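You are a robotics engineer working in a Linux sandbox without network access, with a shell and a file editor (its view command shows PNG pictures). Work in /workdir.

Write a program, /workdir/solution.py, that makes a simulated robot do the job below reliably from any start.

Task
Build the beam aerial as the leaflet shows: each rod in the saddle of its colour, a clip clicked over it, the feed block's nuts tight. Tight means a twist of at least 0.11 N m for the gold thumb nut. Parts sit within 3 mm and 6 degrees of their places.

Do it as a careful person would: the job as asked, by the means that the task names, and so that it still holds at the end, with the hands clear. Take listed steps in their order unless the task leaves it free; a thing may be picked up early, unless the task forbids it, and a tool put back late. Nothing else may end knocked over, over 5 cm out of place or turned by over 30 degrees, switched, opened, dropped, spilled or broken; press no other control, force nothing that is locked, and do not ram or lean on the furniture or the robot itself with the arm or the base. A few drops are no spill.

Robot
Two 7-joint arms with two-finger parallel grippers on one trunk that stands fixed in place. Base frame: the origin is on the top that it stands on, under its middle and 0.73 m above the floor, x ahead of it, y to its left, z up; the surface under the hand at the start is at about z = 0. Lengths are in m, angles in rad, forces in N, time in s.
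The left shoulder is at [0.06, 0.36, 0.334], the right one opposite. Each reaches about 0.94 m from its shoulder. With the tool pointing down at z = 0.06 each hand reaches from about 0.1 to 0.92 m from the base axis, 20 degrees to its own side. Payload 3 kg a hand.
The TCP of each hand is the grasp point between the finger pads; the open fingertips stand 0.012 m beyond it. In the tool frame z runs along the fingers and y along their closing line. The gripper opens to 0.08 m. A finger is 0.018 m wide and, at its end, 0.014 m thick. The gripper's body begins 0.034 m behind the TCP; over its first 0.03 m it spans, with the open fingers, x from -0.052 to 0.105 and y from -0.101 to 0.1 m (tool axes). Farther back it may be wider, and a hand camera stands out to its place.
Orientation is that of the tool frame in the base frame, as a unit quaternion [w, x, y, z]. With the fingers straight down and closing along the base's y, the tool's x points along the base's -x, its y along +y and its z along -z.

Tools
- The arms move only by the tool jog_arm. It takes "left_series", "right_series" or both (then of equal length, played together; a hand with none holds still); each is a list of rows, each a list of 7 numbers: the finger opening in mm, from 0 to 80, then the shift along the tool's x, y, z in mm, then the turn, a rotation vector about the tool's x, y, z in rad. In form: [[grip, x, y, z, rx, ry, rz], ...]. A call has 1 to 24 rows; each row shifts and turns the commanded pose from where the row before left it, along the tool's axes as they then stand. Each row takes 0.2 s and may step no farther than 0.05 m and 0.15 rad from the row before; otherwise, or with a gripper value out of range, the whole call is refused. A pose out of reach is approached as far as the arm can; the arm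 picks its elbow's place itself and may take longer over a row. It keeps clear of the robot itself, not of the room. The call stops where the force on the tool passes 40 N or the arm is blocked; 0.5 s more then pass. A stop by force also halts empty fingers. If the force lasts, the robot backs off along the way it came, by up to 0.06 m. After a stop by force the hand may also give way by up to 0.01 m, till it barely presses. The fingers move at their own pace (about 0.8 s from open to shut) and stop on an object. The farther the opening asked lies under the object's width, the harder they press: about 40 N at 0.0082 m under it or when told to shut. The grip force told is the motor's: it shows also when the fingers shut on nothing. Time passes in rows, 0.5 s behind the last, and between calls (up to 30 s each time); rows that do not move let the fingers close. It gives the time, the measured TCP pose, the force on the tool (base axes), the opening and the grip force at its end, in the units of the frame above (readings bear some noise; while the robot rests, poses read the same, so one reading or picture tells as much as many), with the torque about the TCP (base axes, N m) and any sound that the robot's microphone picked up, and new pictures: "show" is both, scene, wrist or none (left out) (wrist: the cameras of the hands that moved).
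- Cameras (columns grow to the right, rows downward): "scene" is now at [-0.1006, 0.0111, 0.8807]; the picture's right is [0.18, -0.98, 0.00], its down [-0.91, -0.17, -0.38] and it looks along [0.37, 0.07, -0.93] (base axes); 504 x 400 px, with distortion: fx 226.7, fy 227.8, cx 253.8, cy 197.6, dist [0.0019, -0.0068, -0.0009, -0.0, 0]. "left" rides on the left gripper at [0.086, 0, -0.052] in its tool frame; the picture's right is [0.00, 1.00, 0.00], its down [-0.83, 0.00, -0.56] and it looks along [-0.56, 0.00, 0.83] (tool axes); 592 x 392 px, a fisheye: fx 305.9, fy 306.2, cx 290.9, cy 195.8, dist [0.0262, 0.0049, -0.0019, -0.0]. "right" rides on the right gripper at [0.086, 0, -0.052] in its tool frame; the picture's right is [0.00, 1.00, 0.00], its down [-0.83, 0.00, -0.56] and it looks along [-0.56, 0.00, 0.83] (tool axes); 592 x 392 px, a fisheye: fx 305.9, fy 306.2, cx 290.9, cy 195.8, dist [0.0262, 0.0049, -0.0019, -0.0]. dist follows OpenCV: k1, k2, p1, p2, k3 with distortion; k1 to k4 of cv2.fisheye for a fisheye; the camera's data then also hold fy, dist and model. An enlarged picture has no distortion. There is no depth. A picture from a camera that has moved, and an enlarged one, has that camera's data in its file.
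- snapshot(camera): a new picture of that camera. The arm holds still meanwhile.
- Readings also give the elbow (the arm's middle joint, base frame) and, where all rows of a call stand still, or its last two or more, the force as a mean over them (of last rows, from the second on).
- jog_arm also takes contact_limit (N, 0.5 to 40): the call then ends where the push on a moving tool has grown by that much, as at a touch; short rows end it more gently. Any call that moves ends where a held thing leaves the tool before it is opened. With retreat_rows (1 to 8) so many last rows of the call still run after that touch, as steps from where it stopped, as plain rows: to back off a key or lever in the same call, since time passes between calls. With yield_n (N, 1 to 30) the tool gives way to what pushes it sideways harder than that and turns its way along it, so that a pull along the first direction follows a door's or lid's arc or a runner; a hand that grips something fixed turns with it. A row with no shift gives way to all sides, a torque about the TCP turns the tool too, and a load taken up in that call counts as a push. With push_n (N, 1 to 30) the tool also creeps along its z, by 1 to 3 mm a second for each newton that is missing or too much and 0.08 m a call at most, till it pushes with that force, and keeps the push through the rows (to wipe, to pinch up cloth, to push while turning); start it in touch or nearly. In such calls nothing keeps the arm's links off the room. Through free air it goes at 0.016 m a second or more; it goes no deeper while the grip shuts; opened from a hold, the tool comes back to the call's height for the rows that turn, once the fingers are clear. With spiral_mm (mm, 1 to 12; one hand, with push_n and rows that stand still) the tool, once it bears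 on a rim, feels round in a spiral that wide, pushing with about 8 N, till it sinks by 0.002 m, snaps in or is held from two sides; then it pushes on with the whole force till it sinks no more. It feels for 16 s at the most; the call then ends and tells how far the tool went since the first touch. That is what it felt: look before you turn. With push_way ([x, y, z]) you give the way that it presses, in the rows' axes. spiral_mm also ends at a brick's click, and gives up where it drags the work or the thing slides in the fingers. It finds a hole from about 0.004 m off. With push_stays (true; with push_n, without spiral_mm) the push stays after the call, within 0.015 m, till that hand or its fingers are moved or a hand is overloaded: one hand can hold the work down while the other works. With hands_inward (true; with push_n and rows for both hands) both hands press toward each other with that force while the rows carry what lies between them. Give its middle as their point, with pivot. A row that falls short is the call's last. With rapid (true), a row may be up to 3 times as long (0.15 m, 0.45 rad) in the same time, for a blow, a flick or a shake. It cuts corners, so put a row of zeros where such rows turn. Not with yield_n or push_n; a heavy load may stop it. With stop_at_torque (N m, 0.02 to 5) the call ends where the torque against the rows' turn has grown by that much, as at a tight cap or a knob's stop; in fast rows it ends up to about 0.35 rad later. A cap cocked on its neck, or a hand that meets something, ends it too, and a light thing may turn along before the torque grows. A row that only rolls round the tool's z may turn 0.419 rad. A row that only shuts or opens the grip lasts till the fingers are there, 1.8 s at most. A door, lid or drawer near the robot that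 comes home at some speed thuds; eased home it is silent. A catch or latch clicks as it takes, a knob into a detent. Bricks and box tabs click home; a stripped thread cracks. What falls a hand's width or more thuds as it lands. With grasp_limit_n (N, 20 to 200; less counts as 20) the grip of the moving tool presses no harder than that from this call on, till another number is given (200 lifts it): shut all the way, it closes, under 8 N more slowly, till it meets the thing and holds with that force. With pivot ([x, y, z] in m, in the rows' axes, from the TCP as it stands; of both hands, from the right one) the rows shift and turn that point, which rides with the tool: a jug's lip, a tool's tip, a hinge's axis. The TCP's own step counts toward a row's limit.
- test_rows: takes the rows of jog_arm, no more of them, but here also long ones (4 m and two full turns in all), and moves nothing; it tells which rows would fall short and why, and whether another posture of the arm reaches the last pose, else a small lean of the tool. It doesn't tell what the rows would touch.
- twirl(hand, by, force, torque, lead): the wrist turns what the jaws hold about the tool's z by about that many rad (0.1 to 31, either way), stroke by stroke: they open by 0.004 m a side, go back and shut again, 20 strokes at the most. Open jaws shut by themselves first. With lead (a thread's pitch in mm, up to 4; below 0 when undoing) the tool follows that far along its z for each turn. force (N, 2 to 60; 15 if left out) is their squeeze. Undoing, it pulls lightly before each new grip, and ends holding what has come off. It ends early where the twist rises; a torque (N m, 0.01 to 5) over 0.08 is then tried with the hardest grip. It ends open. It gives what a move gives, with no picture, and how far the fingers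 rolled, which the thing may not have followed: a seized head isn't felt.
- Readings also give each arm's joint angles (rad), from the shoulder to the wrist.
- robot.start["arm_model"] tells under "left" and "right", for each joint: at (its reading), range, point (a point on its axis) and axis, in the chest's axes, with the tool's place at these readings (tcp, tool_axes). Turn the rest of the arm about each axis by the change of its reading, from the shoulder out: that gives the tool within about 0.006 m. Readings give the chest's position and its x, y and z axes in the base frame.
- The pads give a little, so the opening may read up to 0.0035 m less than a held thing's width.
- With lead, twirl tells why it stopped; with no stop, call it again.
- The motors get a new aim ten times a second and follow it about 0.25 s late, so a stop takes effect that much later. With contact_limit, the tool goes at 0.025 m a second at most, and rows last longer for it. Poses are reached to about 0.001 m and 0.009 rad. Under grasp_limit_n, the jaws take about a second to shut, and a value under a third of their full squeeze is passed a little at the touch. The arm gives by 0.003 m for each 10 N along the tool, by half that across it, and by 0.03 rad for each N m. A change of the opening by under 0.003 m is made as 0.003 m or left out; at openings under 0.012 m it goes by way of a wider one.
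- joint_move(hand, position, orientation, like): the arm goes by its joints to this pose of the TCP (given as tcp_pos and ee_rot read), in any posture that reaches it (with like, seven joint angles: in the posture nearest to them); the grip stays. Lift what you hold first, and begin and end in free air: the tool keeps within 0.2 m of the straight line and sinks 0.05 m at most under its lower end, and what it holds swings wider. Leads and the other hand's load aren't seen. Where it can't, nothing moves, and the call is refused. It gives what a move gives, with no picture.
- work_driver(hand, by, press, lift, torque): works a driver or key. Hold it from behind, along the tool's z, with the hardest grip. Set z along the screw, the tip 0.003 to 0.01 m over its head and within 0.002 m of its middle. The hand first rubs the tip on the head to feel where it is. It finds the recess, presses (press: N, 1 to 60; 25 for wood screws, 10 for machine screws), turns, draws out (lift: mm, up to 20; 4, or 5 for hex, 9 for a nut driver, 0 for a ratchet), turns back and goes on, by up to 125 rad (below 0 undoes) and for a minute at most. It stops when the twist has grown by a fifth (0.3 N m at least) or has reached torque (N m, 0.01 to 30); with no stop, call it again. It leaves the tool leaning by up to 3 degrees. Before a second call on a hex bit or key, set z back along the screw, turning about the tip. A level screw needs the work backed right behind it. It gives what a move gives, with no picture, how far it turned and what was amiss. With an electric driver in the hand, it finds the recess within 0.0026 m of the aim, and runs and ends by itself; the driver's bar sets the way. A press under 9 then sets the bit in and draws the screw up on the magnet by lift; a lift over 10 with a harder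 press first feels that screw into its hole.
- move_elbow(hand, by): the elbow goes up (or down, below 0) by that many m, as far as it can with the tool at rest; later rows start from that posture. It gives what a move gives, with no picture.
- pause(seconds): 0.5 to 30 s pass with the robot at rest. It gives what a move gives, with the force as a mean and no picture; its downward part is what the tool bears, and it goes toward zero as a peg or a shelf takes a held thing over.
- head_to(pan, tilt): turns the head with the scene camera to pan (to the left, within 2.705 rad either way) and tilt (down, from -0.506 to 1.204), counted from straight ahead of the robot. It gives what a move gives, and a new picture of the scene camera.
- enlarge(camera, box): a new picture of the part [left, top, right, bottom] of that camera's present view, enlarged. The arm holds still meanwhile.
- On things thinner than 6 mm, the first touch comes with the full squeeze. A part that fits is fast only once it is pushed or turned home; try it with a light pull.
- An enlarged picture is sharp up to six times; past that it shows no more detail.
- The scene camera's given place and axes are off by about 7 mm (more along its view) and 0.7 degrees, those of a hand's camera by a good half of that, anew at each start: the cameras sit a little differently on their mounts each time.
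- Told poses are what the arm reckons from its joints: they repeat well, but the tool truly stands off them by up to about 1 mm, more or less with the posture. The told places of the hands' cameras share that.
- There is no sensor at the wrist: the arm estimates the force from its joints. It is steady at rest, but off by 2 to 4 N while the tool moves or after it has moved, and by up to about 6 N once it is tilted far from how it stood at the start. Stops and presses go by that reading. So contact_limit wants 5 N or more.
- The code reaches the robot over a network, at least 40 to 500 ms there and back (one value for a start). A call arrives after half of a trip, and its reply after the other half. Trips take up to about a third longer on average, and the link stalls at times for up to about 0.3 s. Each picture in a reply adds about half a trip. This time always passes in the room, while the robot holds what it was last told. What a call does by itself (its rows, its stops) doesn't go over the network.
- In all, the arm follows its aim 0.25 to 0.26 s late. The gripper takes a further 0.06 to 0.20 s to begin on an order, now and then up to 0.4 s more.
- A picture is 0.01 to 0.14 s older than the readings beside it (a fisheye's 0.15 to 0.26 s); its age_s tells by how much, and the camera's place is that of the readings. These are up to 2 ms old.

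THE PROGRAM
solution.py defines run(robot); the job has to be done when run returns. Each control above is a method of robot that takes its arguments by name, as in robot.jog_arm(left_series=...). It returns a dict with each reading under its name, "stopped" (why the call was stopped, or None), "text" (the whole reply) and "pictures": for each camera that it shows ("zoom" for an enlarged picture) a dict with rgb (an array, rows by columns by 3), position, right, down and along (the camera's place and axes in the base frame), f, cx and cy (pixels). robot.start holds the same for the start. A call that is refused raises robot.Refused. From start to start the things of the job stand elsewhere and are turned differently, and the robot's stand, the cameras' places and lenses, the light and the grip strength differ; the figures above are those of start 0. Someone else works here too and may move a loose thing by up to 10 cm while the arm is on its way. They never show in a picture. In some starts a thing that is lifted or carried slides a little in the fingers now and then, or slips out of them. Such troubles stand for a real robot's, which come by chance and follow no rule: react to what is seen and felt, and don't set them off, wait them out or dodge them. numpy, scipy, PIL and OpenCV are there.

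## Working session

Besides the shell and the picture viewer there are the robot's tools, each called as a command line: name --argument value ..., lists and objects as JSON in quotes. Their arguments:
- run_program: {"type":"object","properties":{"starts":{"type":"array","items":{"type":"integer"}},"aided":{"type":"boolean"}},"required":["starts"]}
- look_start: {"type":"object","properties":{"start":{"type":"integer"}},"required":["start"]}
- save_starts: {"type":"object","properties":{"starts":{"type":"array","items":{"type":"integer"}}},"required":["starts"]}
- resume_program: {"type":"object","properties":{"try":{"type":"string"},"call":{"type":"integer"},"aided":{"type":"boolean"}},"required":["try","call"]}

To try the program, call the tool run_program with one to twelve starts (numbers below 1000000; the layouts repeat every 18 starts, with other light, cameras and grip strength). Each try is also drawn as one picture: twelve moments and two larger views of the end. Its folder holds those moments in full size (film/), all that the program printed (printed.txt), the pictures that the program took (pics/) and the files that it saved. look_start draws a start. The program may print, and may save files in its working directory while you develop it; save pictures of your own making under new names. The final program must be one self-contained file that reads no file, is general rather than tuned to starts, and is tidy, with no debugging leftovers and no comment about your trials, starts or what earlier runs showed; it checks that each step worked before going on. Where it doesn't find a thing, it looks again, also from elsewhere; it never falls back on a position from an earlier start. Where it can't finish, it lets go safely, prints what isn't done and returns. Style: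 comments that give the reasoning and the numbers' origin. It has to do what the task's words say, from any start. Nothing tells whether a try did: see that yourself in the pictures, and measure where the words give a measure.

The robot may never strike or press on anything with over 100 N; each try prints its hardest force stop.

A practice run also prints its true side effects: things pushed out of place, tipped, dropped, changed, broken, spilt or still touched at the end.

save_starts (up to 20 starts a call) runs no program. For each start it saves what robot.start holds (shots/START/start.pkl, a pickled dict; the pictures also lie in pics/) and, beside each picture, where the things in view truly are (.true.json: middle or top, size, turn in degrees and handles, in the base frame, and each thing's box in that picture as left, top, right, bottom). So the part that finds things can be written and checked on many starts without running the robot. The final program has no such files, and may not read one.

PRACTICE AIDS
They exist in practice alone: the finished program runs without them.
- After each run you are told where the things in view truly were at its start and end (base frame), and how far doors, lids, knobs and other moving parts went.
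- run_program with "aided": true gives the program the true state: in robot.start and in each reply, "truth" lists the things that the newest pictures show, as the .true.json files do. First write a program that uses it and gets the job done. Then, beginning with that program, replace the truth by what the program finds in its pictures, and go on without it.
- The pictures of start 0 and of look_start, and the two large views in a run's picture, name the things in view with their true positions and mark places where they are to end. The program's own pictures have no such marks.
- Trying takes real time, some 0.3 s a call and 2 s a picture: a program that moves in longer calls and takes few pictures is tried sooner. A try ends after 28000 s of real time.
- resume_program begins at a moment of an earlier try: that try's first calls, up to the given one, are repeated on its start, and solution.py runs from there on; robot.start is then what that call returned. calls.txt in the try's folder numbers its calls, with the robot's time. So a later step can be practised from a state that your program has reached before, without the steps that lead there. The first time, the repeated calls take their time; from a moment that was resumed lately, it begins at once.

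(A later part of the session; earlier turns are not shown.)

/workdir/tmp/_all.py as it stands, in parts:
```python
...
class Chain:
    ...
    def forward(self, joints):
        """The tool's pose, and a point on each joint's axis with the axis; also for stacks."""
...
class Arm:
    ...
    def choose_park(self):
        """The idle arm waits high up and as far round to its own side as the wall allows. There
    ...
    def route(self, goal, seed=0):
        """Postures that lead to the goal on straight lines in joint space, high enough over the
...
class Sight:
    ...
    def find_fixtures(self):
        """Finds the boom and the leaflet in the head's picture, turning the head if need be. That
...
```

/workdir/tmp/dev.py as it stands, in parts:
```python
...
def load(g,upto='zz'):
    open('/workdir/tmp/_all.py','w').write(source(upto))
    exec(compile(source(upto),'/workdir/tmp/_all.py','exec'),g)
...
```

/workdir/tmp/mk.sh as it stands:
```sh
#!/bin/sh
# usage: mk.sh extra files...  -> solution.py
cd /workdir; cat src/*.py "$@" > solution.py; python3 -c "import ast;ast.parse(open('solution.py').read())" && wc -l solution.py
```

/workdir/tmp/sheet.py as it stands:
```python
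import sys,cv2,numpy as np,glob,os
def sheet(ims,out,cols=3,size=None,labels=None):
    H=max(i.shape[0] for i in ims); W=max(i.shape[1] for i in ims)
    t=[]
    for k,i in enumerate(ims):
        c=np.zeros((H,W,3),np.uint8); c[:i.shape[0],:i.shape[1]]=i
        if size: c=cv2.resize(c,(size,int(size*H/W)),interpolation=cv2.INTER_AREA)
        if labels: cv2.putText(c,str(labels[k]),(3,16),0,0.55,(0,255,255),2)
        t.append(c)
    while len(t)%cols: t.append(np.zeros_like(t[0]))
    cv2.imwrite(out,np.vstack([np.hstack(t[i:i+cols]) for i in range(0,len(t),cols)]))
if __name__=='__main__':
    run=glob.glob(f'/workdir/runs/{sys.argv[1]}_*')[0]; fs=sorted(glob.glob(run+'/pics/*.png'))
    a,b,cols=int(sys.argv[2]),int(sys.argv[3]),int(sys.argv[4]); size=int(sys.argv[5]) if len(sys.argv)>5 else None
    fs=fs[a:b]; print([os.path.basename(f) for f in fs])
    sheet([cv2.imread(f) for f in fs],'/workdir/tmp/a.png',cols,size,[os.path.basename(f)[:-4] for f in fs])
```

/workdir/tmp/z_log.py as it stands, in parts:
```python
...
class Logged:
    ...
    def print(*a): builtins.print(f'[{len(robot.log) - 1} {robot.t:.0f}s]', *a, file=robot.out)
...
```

```bash
cd /workdir; cat src/m_job.py; cat tmp/dev.py tmp/showlog.py
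```

```text
# ----------------------------------------------------------------------------------------
# The job.
# ----------------------------------------------------------------------------------------

TOUCH = 6  # N; the force reading wanders by up to 4 N while the tool moves
# How high a part is held over its seat for a look: 8 mm or more over the studs or walls.
LOOK_LIFT = {"block": 0.034, "nut": 0.022, "clip": 0.024, **dict.fromkeys(COLOURS, 0.02)}
# How far over its seat a part comes to rest by itself: a nut on the thread, a clip on its catches.
FIRST_TOUCH = {"block": 0.0, "nut": 5.3 * MM, "clip": 1 * MM, **dict.fromkeys(COLOURS, 0.0)}
PITCH = 0.8  # mm; the studs are M5
TWIST = 0.16  # N m; the 0.11 asked for, and a margin for the wrist's estimate


def pose_error(kind, A, B):
    """The distance and angle between two poses of a part; a nut's turn doesn't count."""
    distance, angle = apart(A, B)
    return distance, np.arccos(min(1.0, A[:3, 2] @ B[:3, 2])) if kind == "nut" else angle


class Job:
    def __init__(self, robot):
        self.robot = robot
        chest = pose(robot.start["chest position"], np.array(robot.start["chest axes"]).T)
        self.room = Room({hand: Chain(robot.start["arm_model"][hand], chest) for hand in HANDS})
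        self.arms = [Arm(robot, hand, self.room) for hand in HANDS]
        self.arms[0].other, self.arms[1].other = self.arms[::-1]
        self.sight = Sight(robot, self.room, self.arms)
        self.failures = []  # the arm and the tool's pose, wherever one didn't get through
        self.last_place = None  # where a part that goes missing was last

    def prepare(self):
        """Gets the arms out of the way, calibrates the cameras and finds the parts."""
        self.sight.find_fixtures()
        for arm in self.arms:
            arm.choose_park()
        self.park()
        self.sight.turn_head(0, 1.2)
        self.sight.find_fixtures()
        for arm in self.arms:
            self.sight.calibrate_hand(arm)
        mean = (self.arms[0].boom + self.arms[1].boom) / 2
        self.room.boom = pose(mean[:3, 3] * [1, 1, 0], bearing(mean[:3, 0]) * UP)
        self.sight.search(self.sight.all_found)

    def park(self):
        """The arm that is farther out to its side goes first, to make way for the other."""
        for arm in sorted(self.arms, key=lambda arm: -arm.tcp[1, 3] * arm.chain.shoulder[1]):
            arm.move_to(arm.park)

    # Choosing the next move.

    def barred(self, arm, T):
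        gaps = [apart(T, tried) for other, tried in self.failures if other is arm]
        return sum(distance < 0.012 and angle < 10 * DEG for distance, angle in gaps) >= 2

    def planner(self, part, seat=None):
        seat = seat or next(seat for seat in SEATS if seat.kind == part.kind and not self.room.built(seat))
        return Planner(self.room, self.arms, self.sight.bench, self.barred, part, seat)

    def move_towards(self, seat, parts):
        """The move that gets one of the parts farthest on its way to the seat."""
        goal = self.room.boom @ seat.pose
        parts = sorted(parts, key=lambda part: (-round(part.pose[2, 2]), norm((part.pose - goal)[:3, 3])))
        planners = [self.planner(part, seat) for part in parts]
        ways = Planner.fitting_move, Planner.tipping_move, Planner.clearing_move
        return next(filter(None, (way(planner) for way, planner in itertools.product(ways, planners))), None)

    def advance(self, seat):
        """Makes one move for the seat's sake."""
        room = self.room
        if not room.loose(seat.kind):
            self.sight.search(lambda: room.loose(seat.kind), self.last_place)
            if not room.loose(seat.kind):
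                raise Setback("the part isn't to be found", 4)
        # Parts that the growing aerial would shut in are moved out while that is still easy.
        for part in room.loose():
            if not part.judged and part.kind != seat.kind:
                move = not self.planner(part).stays_free() and self.planner(part).clearing_move()
                if move:
                    return self.carry_out(move, lambda: self.planner(part).clearing_move(), seat)
                part.judged = True
        move = self.move_towards(seat, room.loose(seat.kind))
        if move:
            return self.carry_out(move, lambda: self.move_towards(seat, [move.part]), seat)
        wanted = cKDTree(np.vstack([carry(part.pose, SKINS[part.kind]) for part in room.loose(seat.kind)]))
        others = [(wanted.query(carry(part.pose, SKINS[part.kind]))[0].min(), part)
                  for part in room.loose() if part.kind != seat.kind]
        for distance, part in sorted(others, key=lambda pair: pair[0]):
            move = distance < 0.12 and self.planner(part).clearing_move()
            if move:
                return self.carry_out(move, lambda: self.planner(part).clearing_move(), seat)
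        raise Setback("neither hand can get at the part", 4)

    # Carrying a move out.

    def carry_out(self, move, replan, seat):
        """Looks at the part from above it, plans anew from that, and moves it."""
        part = move.part
        self.last_place = part.pose[:3, 3]
        for looks in range(4):
            arm = move.arm
            print("MOVE", part.kind, arm.hand, "seat" if move.seated is not None else move.rest[:3, 3], round(move.cost, 2), part.pose[:3, 3], move.grasp.tool[:3, 2])
            try:
                if looks and arm.is_near(move.way_in[-1]) and np.abs(arm.joints - move.joints).max() < 0.6:
                    break
                arm.travel(move.joints)
            except Setback:
                self.failures += [(arm, move.grasp.tool)] * 2
                raise
            if looks < 3:
                self.sight.examine(arm, part)
                move = replan()
                if not move:
                    raise Setback("seen from close by, the part lies too awkwardly")
        self.pick(move)
        over_origin = arm.joints
        try:
            arm.travel(move.next_joints)
            if move.seated is None:
                self.set_down(arm, move.way_down, move.way_off, move.rest, move.grasp.opening)
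            else:
                self.build_in(arm, seat, move.seated)
        except Setback:
            self.last_place = arm.tcp[:3, 3]
            if arm.load:
                self.failures.append((arm, move.way_down[0] if move.seated is None else
                                      self.room.boom @ move.seated @ inverse(move.grasp.grip)))
                arm.travel(over_origin)
                self.set_down(arm, move.way_out, move.way_in, move.grasp.gripped, move.grasp.opening)
            raise

    def descend(self, arm, way, beyond=0.0):
        """Goes down a way: briskly while the hand is 12 mm clear of everything, and then
        feeling for a touch. Gives the distance by which it fell short."""
        way = [arm.aim, *way[::-1]]
        steps = [T for A, B in zip(way, way[1:]) for T in between(A, B, 0.012, 0.1)]
        cloud = self.room.cloud(arm.load)

        def clear(T):
            points = carry(T, arm.outline())
            return points[:, 2].min() > 0.014 and cloud.query(points)[0].min() > 0.012 and hand_gap(
                T, max(arm.width, arm.opening), cloud.data[cloud.query_ball_point(T[:3, 3], 0.17)]) > 0.012

        brisk = len(list(itertools.takewhile(clear, steps[:-1])))
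        if brisk:
            arm.go(*steps[:brisk - 1][1::2], steps[brisk - 1])
        if arm.arrived:
            arm.go(*steps[brisk:-1], shift(z=-beyond) @ steps[-1], step=0.012, contact_limit=TOUCH + 2 * (not beyond))
        return norm((arm.tcp - steps[-1])[:3, 3])

    def withdraw(self, arm, way):
        """Goes up a way from wherever the tool is on it."""
        arm.go(*[T for T in way[1:-1] if T[2, 3] > arm.tcp[2, 3]], way[-1], step=0.02)

    def pick(self, move):
        arm, part, grasp = move.arm, move.part, move.grasp
        arm.jaws(grasp.opening)
        if self.descend(arm, move.way_in) > 3 * MM:
            self.failures.append((arm, grasp.tool))
            self.withdraw(arm, move.way_in)
            raise Setback("the hand didn't get down to the part")
        arm.jaws(0)
        # The pads give by up to 3.5 mm. Any hold will do just to move the part.
        exact = move.seated is not None or grasp.down is not grasp.tool
        print("grasp", part.kind, arm.width, grasp.width, (arm.tcp - grasp.tool)[:3, 3] / MM)
        if arm.width < 2 * MM or (exact and not -3.5 * MM < arm.width - grasp.width < 1.5 * MM):
            self.failures.append((arm, grasp.tool))
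            arm.jaws(min(0.08, max(grasp.opening, arm.width + 4 * MM)))
            self.withdraw(arm, move.way_in)
            raise Setback("the jaws didn't shut on the part as they should")
        arm.load, part.held, arm.grip = part, True, inverse(arm.tcp) @ grasp.gripped
        arm.grip[1, 3] = grasp.grip[1, 3]  # The jaws centre the part.
        low, out, high = move.way_out
        if np.abs(out - low).max() > 1e-6:
            arm.go(low, out, step=0.01, contact_limit=TOUCH + 4)
            if not arm.arrived:
                self.failures += [(arm, grasp.tool)] * 2
                self.release(arm, arm.tcp @ arm.grip, grasp.opening)
                arm.rise()
                raise Setback("the part caught on something")
        arm.go(high, step=0.02)

    def release(self, arm, T, opening):
        part, arm.load = arm.load, None
        part.held, part.pose = False, T
        arm.jaws(opening)
        return part

    def set_down(self, arm, way_down, way_off, rest, opening):
        """Lets go only once the bench is felt: 3 mm beyond it, the arm presses with 10 N."""
        self.descend(arm, way_down, 3 * MM)
        if arm.arrived:
            arm.go(shift(z=-5 * MM) @ arm.aim, step=3 * MM, contact_limit=TOUCH)
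        print("set down", (arm.tcp - way_down[0])[:3, 3] / MM)
        if arm.arrived:
            raise Setback("there is no bench under the part")
        self.release(arm, rest, opening).judged = True
        self.withdraw(arm, way_off)

    # Building a part in.

    def look_at_seat(self, arm, seat, *poses):
        """An enlarged picture of the seat and of its part at these poses, and the boom's pose
        in it. Errors of the camera and the arm then cancel between the boom and the part."""
        corners = CORNERS[seat.kind].clip(-0.045, 0.045)
        deck = carry(arm.boom @ seat.pose, [(x, y, -0.012) for x in (-0.03, 0.03) for y in (-0.02, 0.02)])
        view = arm.look(np.vstack([deck] + [carry(T, 1.15 * corners) for T in poses]))
        blockers = self.room.solids()[:-2] + arm.solids() + [(SHAPES[seat.kind], poses[0])]
        T, share = fit(view, SHAPES["boom"], arm.boom, [2.5 * MM, 2.5 * MM, 0.8 * MM, 0, 0, 0.5 * DEG],
                       blockers=blockers)
        print("  boom", round(share, 2), ((T - arm.boom) @ seat.pose)[:3, 3] / MM, rotvec(inverse(arm.boom) @ T)[2] / DEG)
        return view, T if share > 0.35 else arm.boom

    def measure_grip(self, arm, view):
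        """Finds the held part in the picture. It may have slid or turned between the pads."""
        kind, axes, blockers = arm.load.kind, arm.tcp[:3, :3], arm.solids()
        near = [2.5 * MM, 1.5 * MM, 1.5 * MM, 1 * DEG, 3 * DEG, 1 * DEG * (kind != "nut")]
        T, share = fit(view, SHAPES[kind], arm.tcp @ arm.grip, near, axes, blockers)
        slid = arm.tcp @ arm.grip
        for spread in ([10 * MM, 1.5 * MM, 8 * MM, 0, 20 * DEG, 0], near):
            slid, slid_share = fit(view, SHAPES[kind], slid, spread, axes, blockers)
        print("  grip", round(share, 2), (inverse(arm.tcp) @ T - arm.grip)[:3, 3] / MM, rotvec(inverse(arm.tcp) @ T @ inverse(arm.grip)) / DEG, "| slid", round(slid_share, 2), (inverse(arm.tcp) @ slid - arm.grip)[:3, 3] / MM, rotvec(inverse(arm.tcp) @ slid @ inverse(arm.grip)) / DEG)
        if slid_share > share + 0.05:
            T, share = slid, slid_share
        arm.grip = inverse(arm.tcp) @ T
        if share < 0.45 or abs(arm.grip[2, 2]) < np.cos(14 * DEG):
            raise Setback("the part sits badly in the fingers")

    def in_place(self, arm, view, part, boom):
        """Checks in the picture that a built part sits well within the 3 mm and 6 degrees that are
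        allowed. If it doesn't, it counts as loose again, or as missing."""
        kind, should = part.kind, boom @ inverse(self.room.boom) @ part.pose
        blockers = self.room.solids(part) + arm.solids()
        blockers += [(SHAPES[arm.load.kind], arm.tcp @ arm.grip)] if arm.load else []
        fits = [fit(view, SHAPES[kind], should, np.array([MM] * 3 + [2 * DEG, 2 * DEG, 2 * DEG * (kind != "nut")]) * size,
                    blockers=blockers) for size in (1.5, 7)]
        T, share = fits[fits[1][1] > fits[0][1] + 0.08]
        distance, angle = pose_error(kind, T, should)
        print("  in place", kind, [round(f[1], 2) for f in fits], (inverse(should) @ T)[:3, 3] / MM, round(angle / DEG, 1))
        if share > 0.4 and distance < 2.3 * MM and angle < 4.5 * DEG:
            return
        seat, part.seat, part.pose = part.seat, None, T
        if share <= 0.4:
            self.room.parts.remove(part)
        raise Setback(f"the {seat.name} isn't in its place")

    def align(self, arm, seat, seated):
        """Holds the part over its seat and corrects that by sight. Gives the tool's pose with the
        part home."""
        goal = arm.boom @ seated @ inverse(arm.grip)
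        for _ in range(4):
            arm.go(shift(z=LOOK_LIFT[seat.kind]) @ goal, step=0.012, contact_limit=TOUCH + 2)
            view, boom = self.look_at_seat(arm, seat, arm.tcp @ arm.grip)
            self.measure_grip(arm, view)
            if seat.kind == "clip":
                self.in_place(arm, view, self.room.built(seat.needs), boom)
            before, goal = goal, boom @ seated @ inverse(arm.grip)
            distance, angle = apart(before, goal)
            if distance < 2.5 * MM and angle < 2.5 * DEG:
                return goal
        raise Setback("the part doesn't keep still in the fingers")

    def lower_into_seat(self, arm, seat, seated):
        """Lowers the part till it bears on its seat; if it lands on a rim, feels round for the way in."""
        for attempt in range(2):
            goal = self.align(arm, seat, seated)
            # The tool stands a little off its aim, and keeps doing so on the way down.
            aim = pose((arm.aim - arm.tcp)[:3, 3]) @ goal
            touch = FIRST_TOUCH[seat.kind]
            arm.go(shift(z=LOOK_LIFT[seat.kind] - 2 * MM) @ aim, shift(z=touch - 4 * MM) @ aim,
                   step=3 * MM, contact_limit=TOUCH)
            height = (arm.tcp - goal)[2, 3] - touch
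            print("  lowered", seat.kind, round(height / MM, 1), (arm.tcp - goal)[:2, 3] / MM)
            if height > 2 * MM and attempt:
                height = (arm.press(10, spiral_mm=3)[1] - goal)[2, 3] - touch
                print("  spiral", round(height / MM, 1))
            if height < 2 * MM:
                return goal
            arm.go(shift(z=LOOK_LIFT[seat.kind] - height - touch) @ arm.aim, step=0.01)
        raise Setback("the part doesn't go into its seat")

    def click(self, arm):
        """Push fits take up to 30 N."""
        for force in (22, 30):
            if "snap" in arm.press(force)[0]["text"]:
                return
        raise Setback("the clip doesn't click")

    def tighten(self, arm):
        """The thread is 5.3 mm long, which is 42 rad. Tells whether the twist was reached."""
        for _ in range(5):
            reply = arm.note(self.robot.twirl(hand=arm.hand, by=15, force=25, torque=TWIST, lead=PITCH))
            arm.aim = arm.tcp
            if "torque asked for" in reply["text"]:
                return True
        return False

    def build_in(self, arm, seat, seated):
        opening, fast = arm.width + PLAY, True
        self.lower_into_seat(arm, seat, seated)
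        if seat.kind == "clip":
            self.click(arm)
        if seat.kind == "nut":
            part, arm.load = arm.load, None
            fast = self.tighten(arm)
            arm.load = part
        part = self.release(arm, self.room.boom @ seated, opening)
        part.seat = seat
        arm.go(shift(z=0.045) @ arm.aim, step=0.015)
        view, boom = self.look_at_seat(arm, seat, arm.boom @ seated)
        self.in_place(arm, view, part, boom)
        if not fast:
            part.seat = None
            raise Setback("the nut doesn't get tight")
        print("BUILT", seat.name)

    def let_go(self, arm):
        """As a last resort, sets down what the hand holds on whatever is under it."""
        arm.go(shift(z=-arm.tcp[2, 3]) @ arm.aim, step=0.012, contact_limit=TOUCH)
        self.last_place = arm.tcp[:3, 3]
        self.room.parts.remove(self.release(arm, arm.tcp @ arm.grip, min(0.08, arm.width + PLAY)))
        arm.rise()

    def build(self):
        """Works through the leaflet. A step that keeps failing is left for a second round."""
        for _ in range(2):
            self.failures.clear()
            trouble = dict.fromkeys(SEATS, 0.0)
            while True:
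                seat = next((seat for seat in SEATS if not self.room.built(seat) and trouble[seat] < 8
                             and (seat.needs is None or self.room.built(seat.needs))), None)
                if seat is None:
                    break
                trouble[seat] += 0.25  # so that no step can go on for ever
                try:
                    self.advance(seat)
                except Setback as setback:
                    print(f"{seat.name}: {setback.args[0]}")
                    trouble[seat] += setback.weight
                    for arm in self.arms:
                        if arm.load:
                            self.let_go(arm)


def run(robot):
    job = Job(robot)
    try:
        job.prepare()
        job.build()
        job.park()
    except Setback as setback:
        print(f"Stopped: {setback.args[0]}")
    undone = [seat.name for seat in SEATS if not job.room.built(seat)]
    print("Not done: " + ", ".join(undone) if undone else "The aerial is built.")
import sys,glob,pickle,json,os,time
import numpy as np, cv2
np.set_printoptions(precision=4,suppress=True,linewidth=170)
sys.path.insert(0,'/workdir/tmp')
from sheet import sheet
def source(upto='zz'):
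    return ''.join(open(f).read() for f in sorted(glob.glob('/workdir/src/*.py')) if os.path.basename(f)<=upto+'zzz')
def load(g,upto='zz'):
    open('/workdir/tmp/_all.py','w').write(source(upto))
    exec(compile(source(upto),'/workdir/tmp/_all.py','exec'),g)
def log(run):
    return pickle.load(open(sorted(glob.glob(f'/workdir/runs/{run}_*' if '_' not in run else f'/workdir/runs/{run}'))[0]+'/log.pkl','rb'))
def overlay(g,view,things,k=1,blockers=()):
    im=cv2.resize(view.rgb[...,::-1],None,fx=k,fy=k,interpolation=cv2.INTER_CUBIC).copy()
    for solids,T in things:
        P,n,o=g['edges_seen'](view,solids,T,blockers)
        uv=(view.project(g['carry'](T,P))+0.5)*k-0.5
        for (u,v),oo in zip(uv,o): cv2.circle(im,(int(u*16),int(v*16)),20,(255,0,255) if oo else (255,128,0),-1,cv2.LINE_AA,4)
    return im
class Replay:
    """Gives back the logged replies of a run, in order."""
    class Refused(Exception): pass
    def __init__(s,run):
        s.dir=sorted(glob.glob(f'/workdir/runs/{run}*'))[0]; s.log=pickle.load(open(s.dir+'/log.pkl','rb')); s.k=0
        nums=sorted({int(os.path.basename(f).split('_')[0]) for f in glob.glob(s.dir+'/pics/*.png')})
        s.num=dict(zip([k for k,(n,a,r) in enumerate(s.log) if not isinstance(r,str) and r.get('pictures')],nums)); s.start=s.reply(0)
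    def reply(s,k):
        r=s.log[k][2]
        if isinstance(r,str): raise s.Refused(r)
        r=dict(r)
        if r.get('pictures'):
            r['pictures']={c:dict(p,rgb=s.rgb(k,c)) for c,p in r['pictures'].items()}
        return r
    def rgb(s,k,c):
        return cv2.imread(f'{s.dir}/pics/{s.num[k]:03d}_{c}.png')[...,::-1].copy()
    def seek(s,name,after=0,**kw):
        s.k=next(k for k,(n,a,r) in enumerate(s.log) if k>after and n==name and all(a.get(x)==y for x,y in kw.items()))-1
    def __getattr__(s,name):
        def call(**kw):
            s.k+=1
            if s.k>=len(s.log): raise EOFError('end of log')
            assert s.log[s.k][0]==name,(s.k,name,s.log[s.k][0])
            return s.reply(s.k)
        return call
import sys; sys.path.insert(0,'/workdir/tmp')
from dev import *
L=log(sys.argv[1]); a,b=(int(sys.argv[2]),int(sys.argv[3])) if len(sys.argv)>3 else (0,10**6)
np.set_printoptions(precision=3)
for k,(name,kw,r) in enumerate(L):
    if not a<=k<=b: continue
    if name=='joint_move':
        h=kw['hand']; print(k,h,np.array(kw['position']),np.round(kw['like'],2),r if isinstance(r,str) else (np.round(r[h+'_joint angles'],2),r['stopped']))
    elif name=='start': print([np.round(r[h+'_joint angles'],2) for h in('left','right')],[r[h+'_tcp_pos'] for h in('left','right')])
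    elif name=='jog_arm' and not isinstance(r,str):
        h='left' if 'left_series' in kw else 'right'; rows=np.array(kw[h+'_series'])
        print(k,h,'jog',len(rows),rows[-1,0].round(1),rows[:,1:].sum(0).round(2),{a:b for a,b in kw.items() if 'series' not in a},'->',r[h+'_tcp_pos'],'w',r[h+'_gripper_width'],'F',r[h+'_force'],np.round(r[h+'_joint angles'],2),(r['stopped'] or '')[:40])
    elif name not in('enlarge','snapshot'): print(k,name,kw)
```

```bash
cd /workdir; export OMP_NUM_THREADS=1 OPENBLAS_NUM_THREADS=1; ls shots | tr '\n' ' '; cat > tmp/t16.py <<'E'
import sys; sys.path.insert(0,'/workdir/tmp')
from dev import *
load(globals())
class R:
    class Refused(Exception): pass
for n in range(18):
    r=R(); r.start=pickle.load(open(f'shots/{n}/start.pkl','rb'))
    job=Job(r); t=time.time()
    job.sight.find_fixtures()
    out=[]
    for arm in job.arms: arm.choose_park()
    for arm in sorted(job.arms, key=lambda arm: -arm.tcp[1, 3] * arm.chain.shoulder[1]):
        rt=arm.route(arm.park)
        out.append((arm.hand, arm.chain.forward(arm.park)[0][:3,3].round(2), None if rt is None else len(rt)))
        arm.joints=arm.park
    print(n,out,round(time.time()-t,1))
E
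python3 tmp/t16.py
```

```text
0 1 10 11 111 12 128 13 14 145 15 16 162 17 179 196 2 25 3 31 4 42 5 6 60 7 77 8 9 94 0 [('left', array([0.13, 0.75, 0.72]), 1), ('right', array([ 0.13, -0.75,  0.72]), 2)] 1.1
1 [('left', array([0.13, 0.75, 0.72]), 1), ('right', array([ 0.13, -0.75,  0.72]), 2)] 0.9
2 [('right', array([ 0.13, -0.75,  0.72]), 1), ('left', array([0.13, 0.75, 0.72]), 1)] 0.6
3 [('right', array([ 0.13, -0.75,  0.72]), 1), ('left', array([0.13, 0.75, 0.72]), 1)] 0.5
4 [('left', array([0.13, 0.75, 0.72]), 1), ('right', array([ 0.13, -0.75,  0.72]), 1)] 0.6
5 [('right', array([ 0.13, -0.75,  0.72]), 1), ('left', array([0.13, 0.75, 0.72]), 1)] 0.5
6 [('left', array([0.13, 0.75, 0.72]), 1), ('right', array([ 0.13, -0.75,  0.72]), 2)] 1.2
7 [('right', array([ 0.13, -0.75,  0.72]), 1), ('left', array([0.37, 0.1 , 0.72]), 1)] 0.8
8 [('left', array([0.13, 0.75, 0.72]), 1), ('right', array([ 0.13, -0.75,  0.72]), 1)] 0.5
9 [('left', array([0.13, 0.75, 0.72]), 1), ('right', array([ 0.13, -0.75,  0.72]), 1)] 0.5
10 [('right', array([ 0.13, -0.75,  0.72]), 1), ('left', array([0.13, 0.75, 0.72]), 1)] 0.5
11 [('right', array([ 0.13, -0.75,  0.72]), 1), ('left', array([0.13, 0.75, 0.72]), 1)] 0.5
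12 [('right', array([ 0.13, -0.75,  0.72]), 1), ('left', array([0.13, 0.75, 0.72]), 2)] 1.3
13 [('left', array([0.13, 0.75, 0.72]), 1), ('right', array([ 0.41, -0.16,  0.72]), 2)] 0.8
14 [('right', array([ 0.13, -0.75,  0.72]), 1), ('left', array([0.13, 0.75, 0.72]), 1)] 0.5
15 [('right', array([ 0.13, -0.75,  0.72]), 1), ('left', array([0.13, 0.75, 0.72]), 1)] 0.5
16 [('right', array([ 0.13, -0.75,  0.72]), 1), ('left', array([0.13, 0.75, 0.72]), 1)] 0.5
17 [('right', array([ 0.13, -0.75,  0.72]), 1), ('left', array([0.13, 0.75, 0.72]), 1)] 0.5
```

```bash
cd /workdir; tmp/mk.sh tmp/z_log.py
```

```text
2173 solution.py
```

run_program --starts '[0,1,2,7]'

```text
start 0: the program ran to its end; ended at 2442 s after 912 calls; force stops 0; side effects: none; picture: runs/017_start0/film.png
truly, at the start (base frame, m): red aerial rod middle [0.312, 0.351, 0.007], turned 81.0 degrees; orange aerial rod middle [0.364, -0.305, 0.007], turned -81.0 degrees; yellow aerial rod middle [0.112, -0.225, 0.007], turned 120.0 degrees; green aerial rod middle [0.412, 0.516, 0.007], turned -46.0 degrees; blue aerial rod middle [0.201, -0.074, 0.007], turned 104.0 degrees; purple aerial rod middle [0.336, 0.187, 0.007], turned -174.0 degrees; black feed block middle [0.436, 0.117, 0.007], turned -23.0 degrees; white saddle clip middle [0.452, 0.314, 0.008], turned -174.0 degrees; white saddle clip middle [0.355, -0.019, 0.008], turned -165.0 degrees; white saddle clip middle [0.227, 0.127, 0.008], turned -116.0 degrees; white saddle clip middle [0.504, -0.056, 0.008], turned -102.0 degrees; white saddle clip middle [0.267, -0.224, 0.008], turned -121.0 degrees; white saddle clip middle [0.266, -0.014, 0.008], turned -164.0 degrees; gold thumb nut middle [0.347, -0.065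, 0.007], turned 148.0 degrees; gold thumb nut middle [0.246, 0.064, 0.007], turned 4.0 degrees; aerial leaflet middle [0.648, 0.03, 0.133], turned -92.0 degrees
truly, at the end (base frame, m): red aerial rod middle [0.38, 0.235, 0.061], turned 90.0 degrees; orange aerial rod middle [0.364, -0.305, 0.007], turned -81.0 degrees; yellow aerial rod middle [0.112, -0.225, 0.007], turned 120.0 degrees; green aerial rod middle [0.38, -0.059, 0.061], turned -90.0 degrees; blue aerial rod middle [0.38, -0.126, 0.061], turned 90.0 degrees; purple aerial rod middle [0.38, -0.193, 0.061], turned 90.0 degrees; black feed block middle [0.379, 0.155, 0.059], turned -90.0 degrees; white saddle clip middle [0.38, 0.235, 0.062], turned -90.0 degrees; white saddle clip middle [0.38, -0.193, 0.062], turned 89.0 degrees; white saddle clip middle [0.191, -0.164, 0.008], turned 94.0 degrees; white saddle clip middle [0.185, -0.133, 0.008], turned 141.0 degrees; white saddle clip middle [0.38, -0.059, 0.062], turned 90.0 degrees; white saddle clip middle [0.38, -0.126, 0.062], turned 90.0 degrees

start 1: the program ran to its end; ended at 1609 s after 680 calls; force stops 2, the hardest at 57 N; side effects: none; picture: runs/017_start1/film.png
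truly, at the start (base frame, m): red aerial rod middle [0.403, 0.483, 0.007], turned 82.0 degrees; orange aerial rod middle [0.34, -0.334, 0.007], turned 91.0 degrees; yellow aerial rod middle [0.213, -0.208, 0.007], turned 89.0 degrees; green aerial rod middle [0.309, 0.417, 0.007], turned 82.0 degrees; blue aerial rod middle [0.45, -0.225, 0.007], turned -23.0 degrees; purple aerial rod middle [0.183, 0.29, 0.007], turned -93.0 degrees; black feed block middle [0.469, 0.134, 0.007], turned -4.0 degrees; white saddle clip middle [0.241, -0.27, 0.008], turned 60.0 degrees; white saddle clip middle [0.085, 0.136, 0.008], turned 121.0 degrees; white saddle clip middle [0.367, 0.164, 0.008], turned -25.0 degrees; white saddle clip middle [0.42, -0.003, 0.008], turned 99.0 degrees; white saddle clip middle [0.209, -0.005, 0.008], turned 125.0 degrees; white saddle clip middle [0.305, -0.282, 0.008], turned 55.0 degrees; gold thumb nut middle [0.434, -0.062, 0.007], turned -151.0 degrees; gold thumb nut middle [0.272, 0.039, 0.007], turned -31.0 degrees; aerial leaflet middle [0.623, 0.003, 0.133], turned -91.0 degrees
truly, at the end (base frame, m): red aerial rod middle [0.33, 0.235, 0.061], turned 90.0 degrees; orange aerial rod middle [0.33, 0.075, 0.061], turned 90.0 degrees; yellow aerial rod middle [0.33, 0.008, 0.061], turned -90.0 degrees; green aerial rod middle [0.33, -0.059, 0.061], turned 90.0 degrees; blue aerial rod middle [0.33, -0.126, 0.061], turned 90.0 degrees; purple aerial rod middle [0.33, -0.193, 0.061], turned -90.0 degrees; black feed block middle [0.33, 0.155, 0.059], turned -90.0 degrees; white saddle clip middle [0.33, 0.008, 0.062], turned -90.0 degrees; white saddle clip middle [0.33, 0.235, 0.062], turned -90.0 degrees; white saddle clip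 middle [0.38, -0.021, 0.008], turned 20.0 degrees; white saddle clip middle [0.47, 0.318, 0.008], turned 69.0 degrees; white saddle clip middle [0.33, -0.059, 0.062], turned 90.0 degrees; white saddle clip middle [0.33, 0.075, 0.062], turned 90.0 degrees; gold thumb nut middle [0.33, 0.133, 0.072], turned -113.0 degrees; gold thumb nut middle [0.33, 0.177, 0.072], turned 43.0 degrees

start 2: the program ran to its end; ended at 1829 s after 691 calls; force stops 1, the hardest at 40 N; side effects: none; picture: runs/017_start2/film.png
truly, at the start (base frame, m): red aerial rod middle [0.288, 0.298, 0.007], turned -79.0 degrees; orange aerial rod middle [0.448, -0.408, 0.007], turned -87.0 degrees; yellow aerial rod middle [0.347, -0.406, 0.007], turned 179.0 degrees; green aerial rod middle [0.215, 0.023, 0.007], turned 95.0 degrees; blue aerial rod middle [0.321, -0.189, 0.007], turned -159.0 degrees; purple aerial rod middle [0.293, 0.18, 0.007], turned -137.0 degrees; black feed block middle [0.464, 0.053, 0.007], turned -91.0 degrees; white saddle clip middle [0.421, -0.118, 0.008], turned -111.0 degrees; white saddle clip middle [0.135, -0.259, 0.008], turned -124.0 degrees; white saddle clip middle [0.199, -0.203, 0.008], turned 51.0 degrees; white saddle clip middle [0.208, -0.385, 0.008], turned -176.0 degrees; white saddle clip middle [0.531, -0.308, 0.008], turned 10.0 degrees; white saddle clip middle [0.274, -0.29, 0.008], turned -102.0 degrees; gold thumb nut middle [0.172, -0.16, 0.007], turned -103.0 degrees; gold thumb nut middle [0.344, -0.557, 0.007], turned -8.0 degrees; aerial leaflet middle [0.667, -0.076, 0.133], turned -92.0 degrees
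truly, at the end (base frame, m): red aerial rod middle [0.38, 0.136, 0.061], turned -90.0 degrees; orange aerial rod middle [0.38, -0.025, 0.061], turned -90.0 degrees; yellow aerial rod middle [0.38, -0.092, 0.061], turned -90.0 degrees; green aerial rod middle [0.38, -0.159, 0.061], turned 90.0 degrees; blue aerial rod middle [0.38, -0.226, 0.061], turned 90.0 degrees; purple aerial rod middle [0.381, -0.292, 0.061], turned -90.0 degrees; black feed block middle [0.38, 0.056, 0.059], turned 90.0 degrees; white saddle clip middle [0.421, -0.118, 0.008], turned -111.0 degrees; white saddle clip middle [0.38, -0.025, 0.062], turned -90.0 degrees; white saddle clip middle [0.38, -0.092, 0.062], turned 90.0 degrees; white saddle clip middle [0.38, -0.159, 0.062], turned -90.0 degrees; white saddle clip middle [0.38, -0.226, 0.062], turned 90.0 degrees; white saddle clip middle [0.38, 0.135, 0.062], turned 90.0 degrees; gold thumb nut middle [0.38, 0.077, 0.072], turned -93.0 degrees; gold thumb nut middle [0.38, 0.033, 0.072], turned 90.0 degrees

start 7: the program ran to its end; ended at 3389 s after 1462 calls; force stops 0; side effects: none; picture: runs/017_start7/film.png
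truly, at the start (base frame, m): red aerial rod middle [0.214, 0.17, 0.007], turned 134.0 degrees; orange aerial rod middle [0.422, -0.475, 0.007], turned -42.0 degrees; yellow aerial rod middle [0.638, -0.348, 0.007], turned 63.0 degrees; green aerial rod middle [0.126, 0.241, 0.007], turned 135.0 degrees; blue aerial rod middle [0.218, -0.342, 0.007], turned 47.0 degrees; purple aerial rod middle [0.126, -0.024, 0.007], turned 111.0 degrees; black feed block middle [0.274, -0.089, 0.007], turned -130.0 degrees; white saddle clip middle [0.18, -0.184, 0.008], turned -29.0 degrees; white saddle clip middle [0.425, -0.074, 0.008], turned 68.0 degrees; white saddle clip middle [0.345, -0.011, 0.008], turned 158.0 degrees; white saddle clip middle [0.391, -0.264, 0.008], turned -149.0 degrees; white saddle clip middle [0.288, -0.271, 0.008], turned -93.0 degrees; white saddle clip middle [0.746, -0.203, 0.008], turned -160.0 degrees; gold thumb nut middle [0.574, -0.226, 0.007], turned 122.0 degrees; gold thumb nut middle [0.458, -0.037, 0.007], turned -35.0 degrees; aerial leaflet middle [0.563, 0.077, 0.133], turned -40.0 degrees
truly, at the end (base frame, m): red aerial rod middle [0.244, 0.011, 0.061], turned 135.0 degrees; orange aerial rod middle [0.357, -0.103, 0.061], turned -45.0 degrees; yellow aerial rod middle [0.404, -0.15, 0.061], turned 136.0 degrees; green aerial rod middle [0.125, 0.241, 0.007], turned 125.0 degrees; blue aerial rod middle [0.499, -0.245, 0.061], turned -45.0 degrees; purple aerial rod middle [0.547, -0.292, 0.061], turned 135.0 degrees; black feed block middle [0.301, -0.046, 0.059], turned 135.0 degrees; white saddle clip middle [0.222, -0.233, 0.008], turned 152.0 degrees; white saddle clip middle [0.425, -0.074, 0.008], turned 68.0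 degrees; white saddle clip middle [0.115, -0.172, 0.008], turned 127.0 degrees; white saddle clip middle [0.471, -0.21, 0.008], turned -153.0 degrees; white saddle clip middle [0.357, -0.103, 0.062], turned -45.0 degrees; white saddle clip middle [0.244, 0.011, 0.062], turned -45.0 degrees; gold thumb nut middle [0.285, -0.03, 0.072], turned 129.0 degrees; gold thumb nut middle [0.316, -0.062, 0.072], turned -76.0 degrees
```

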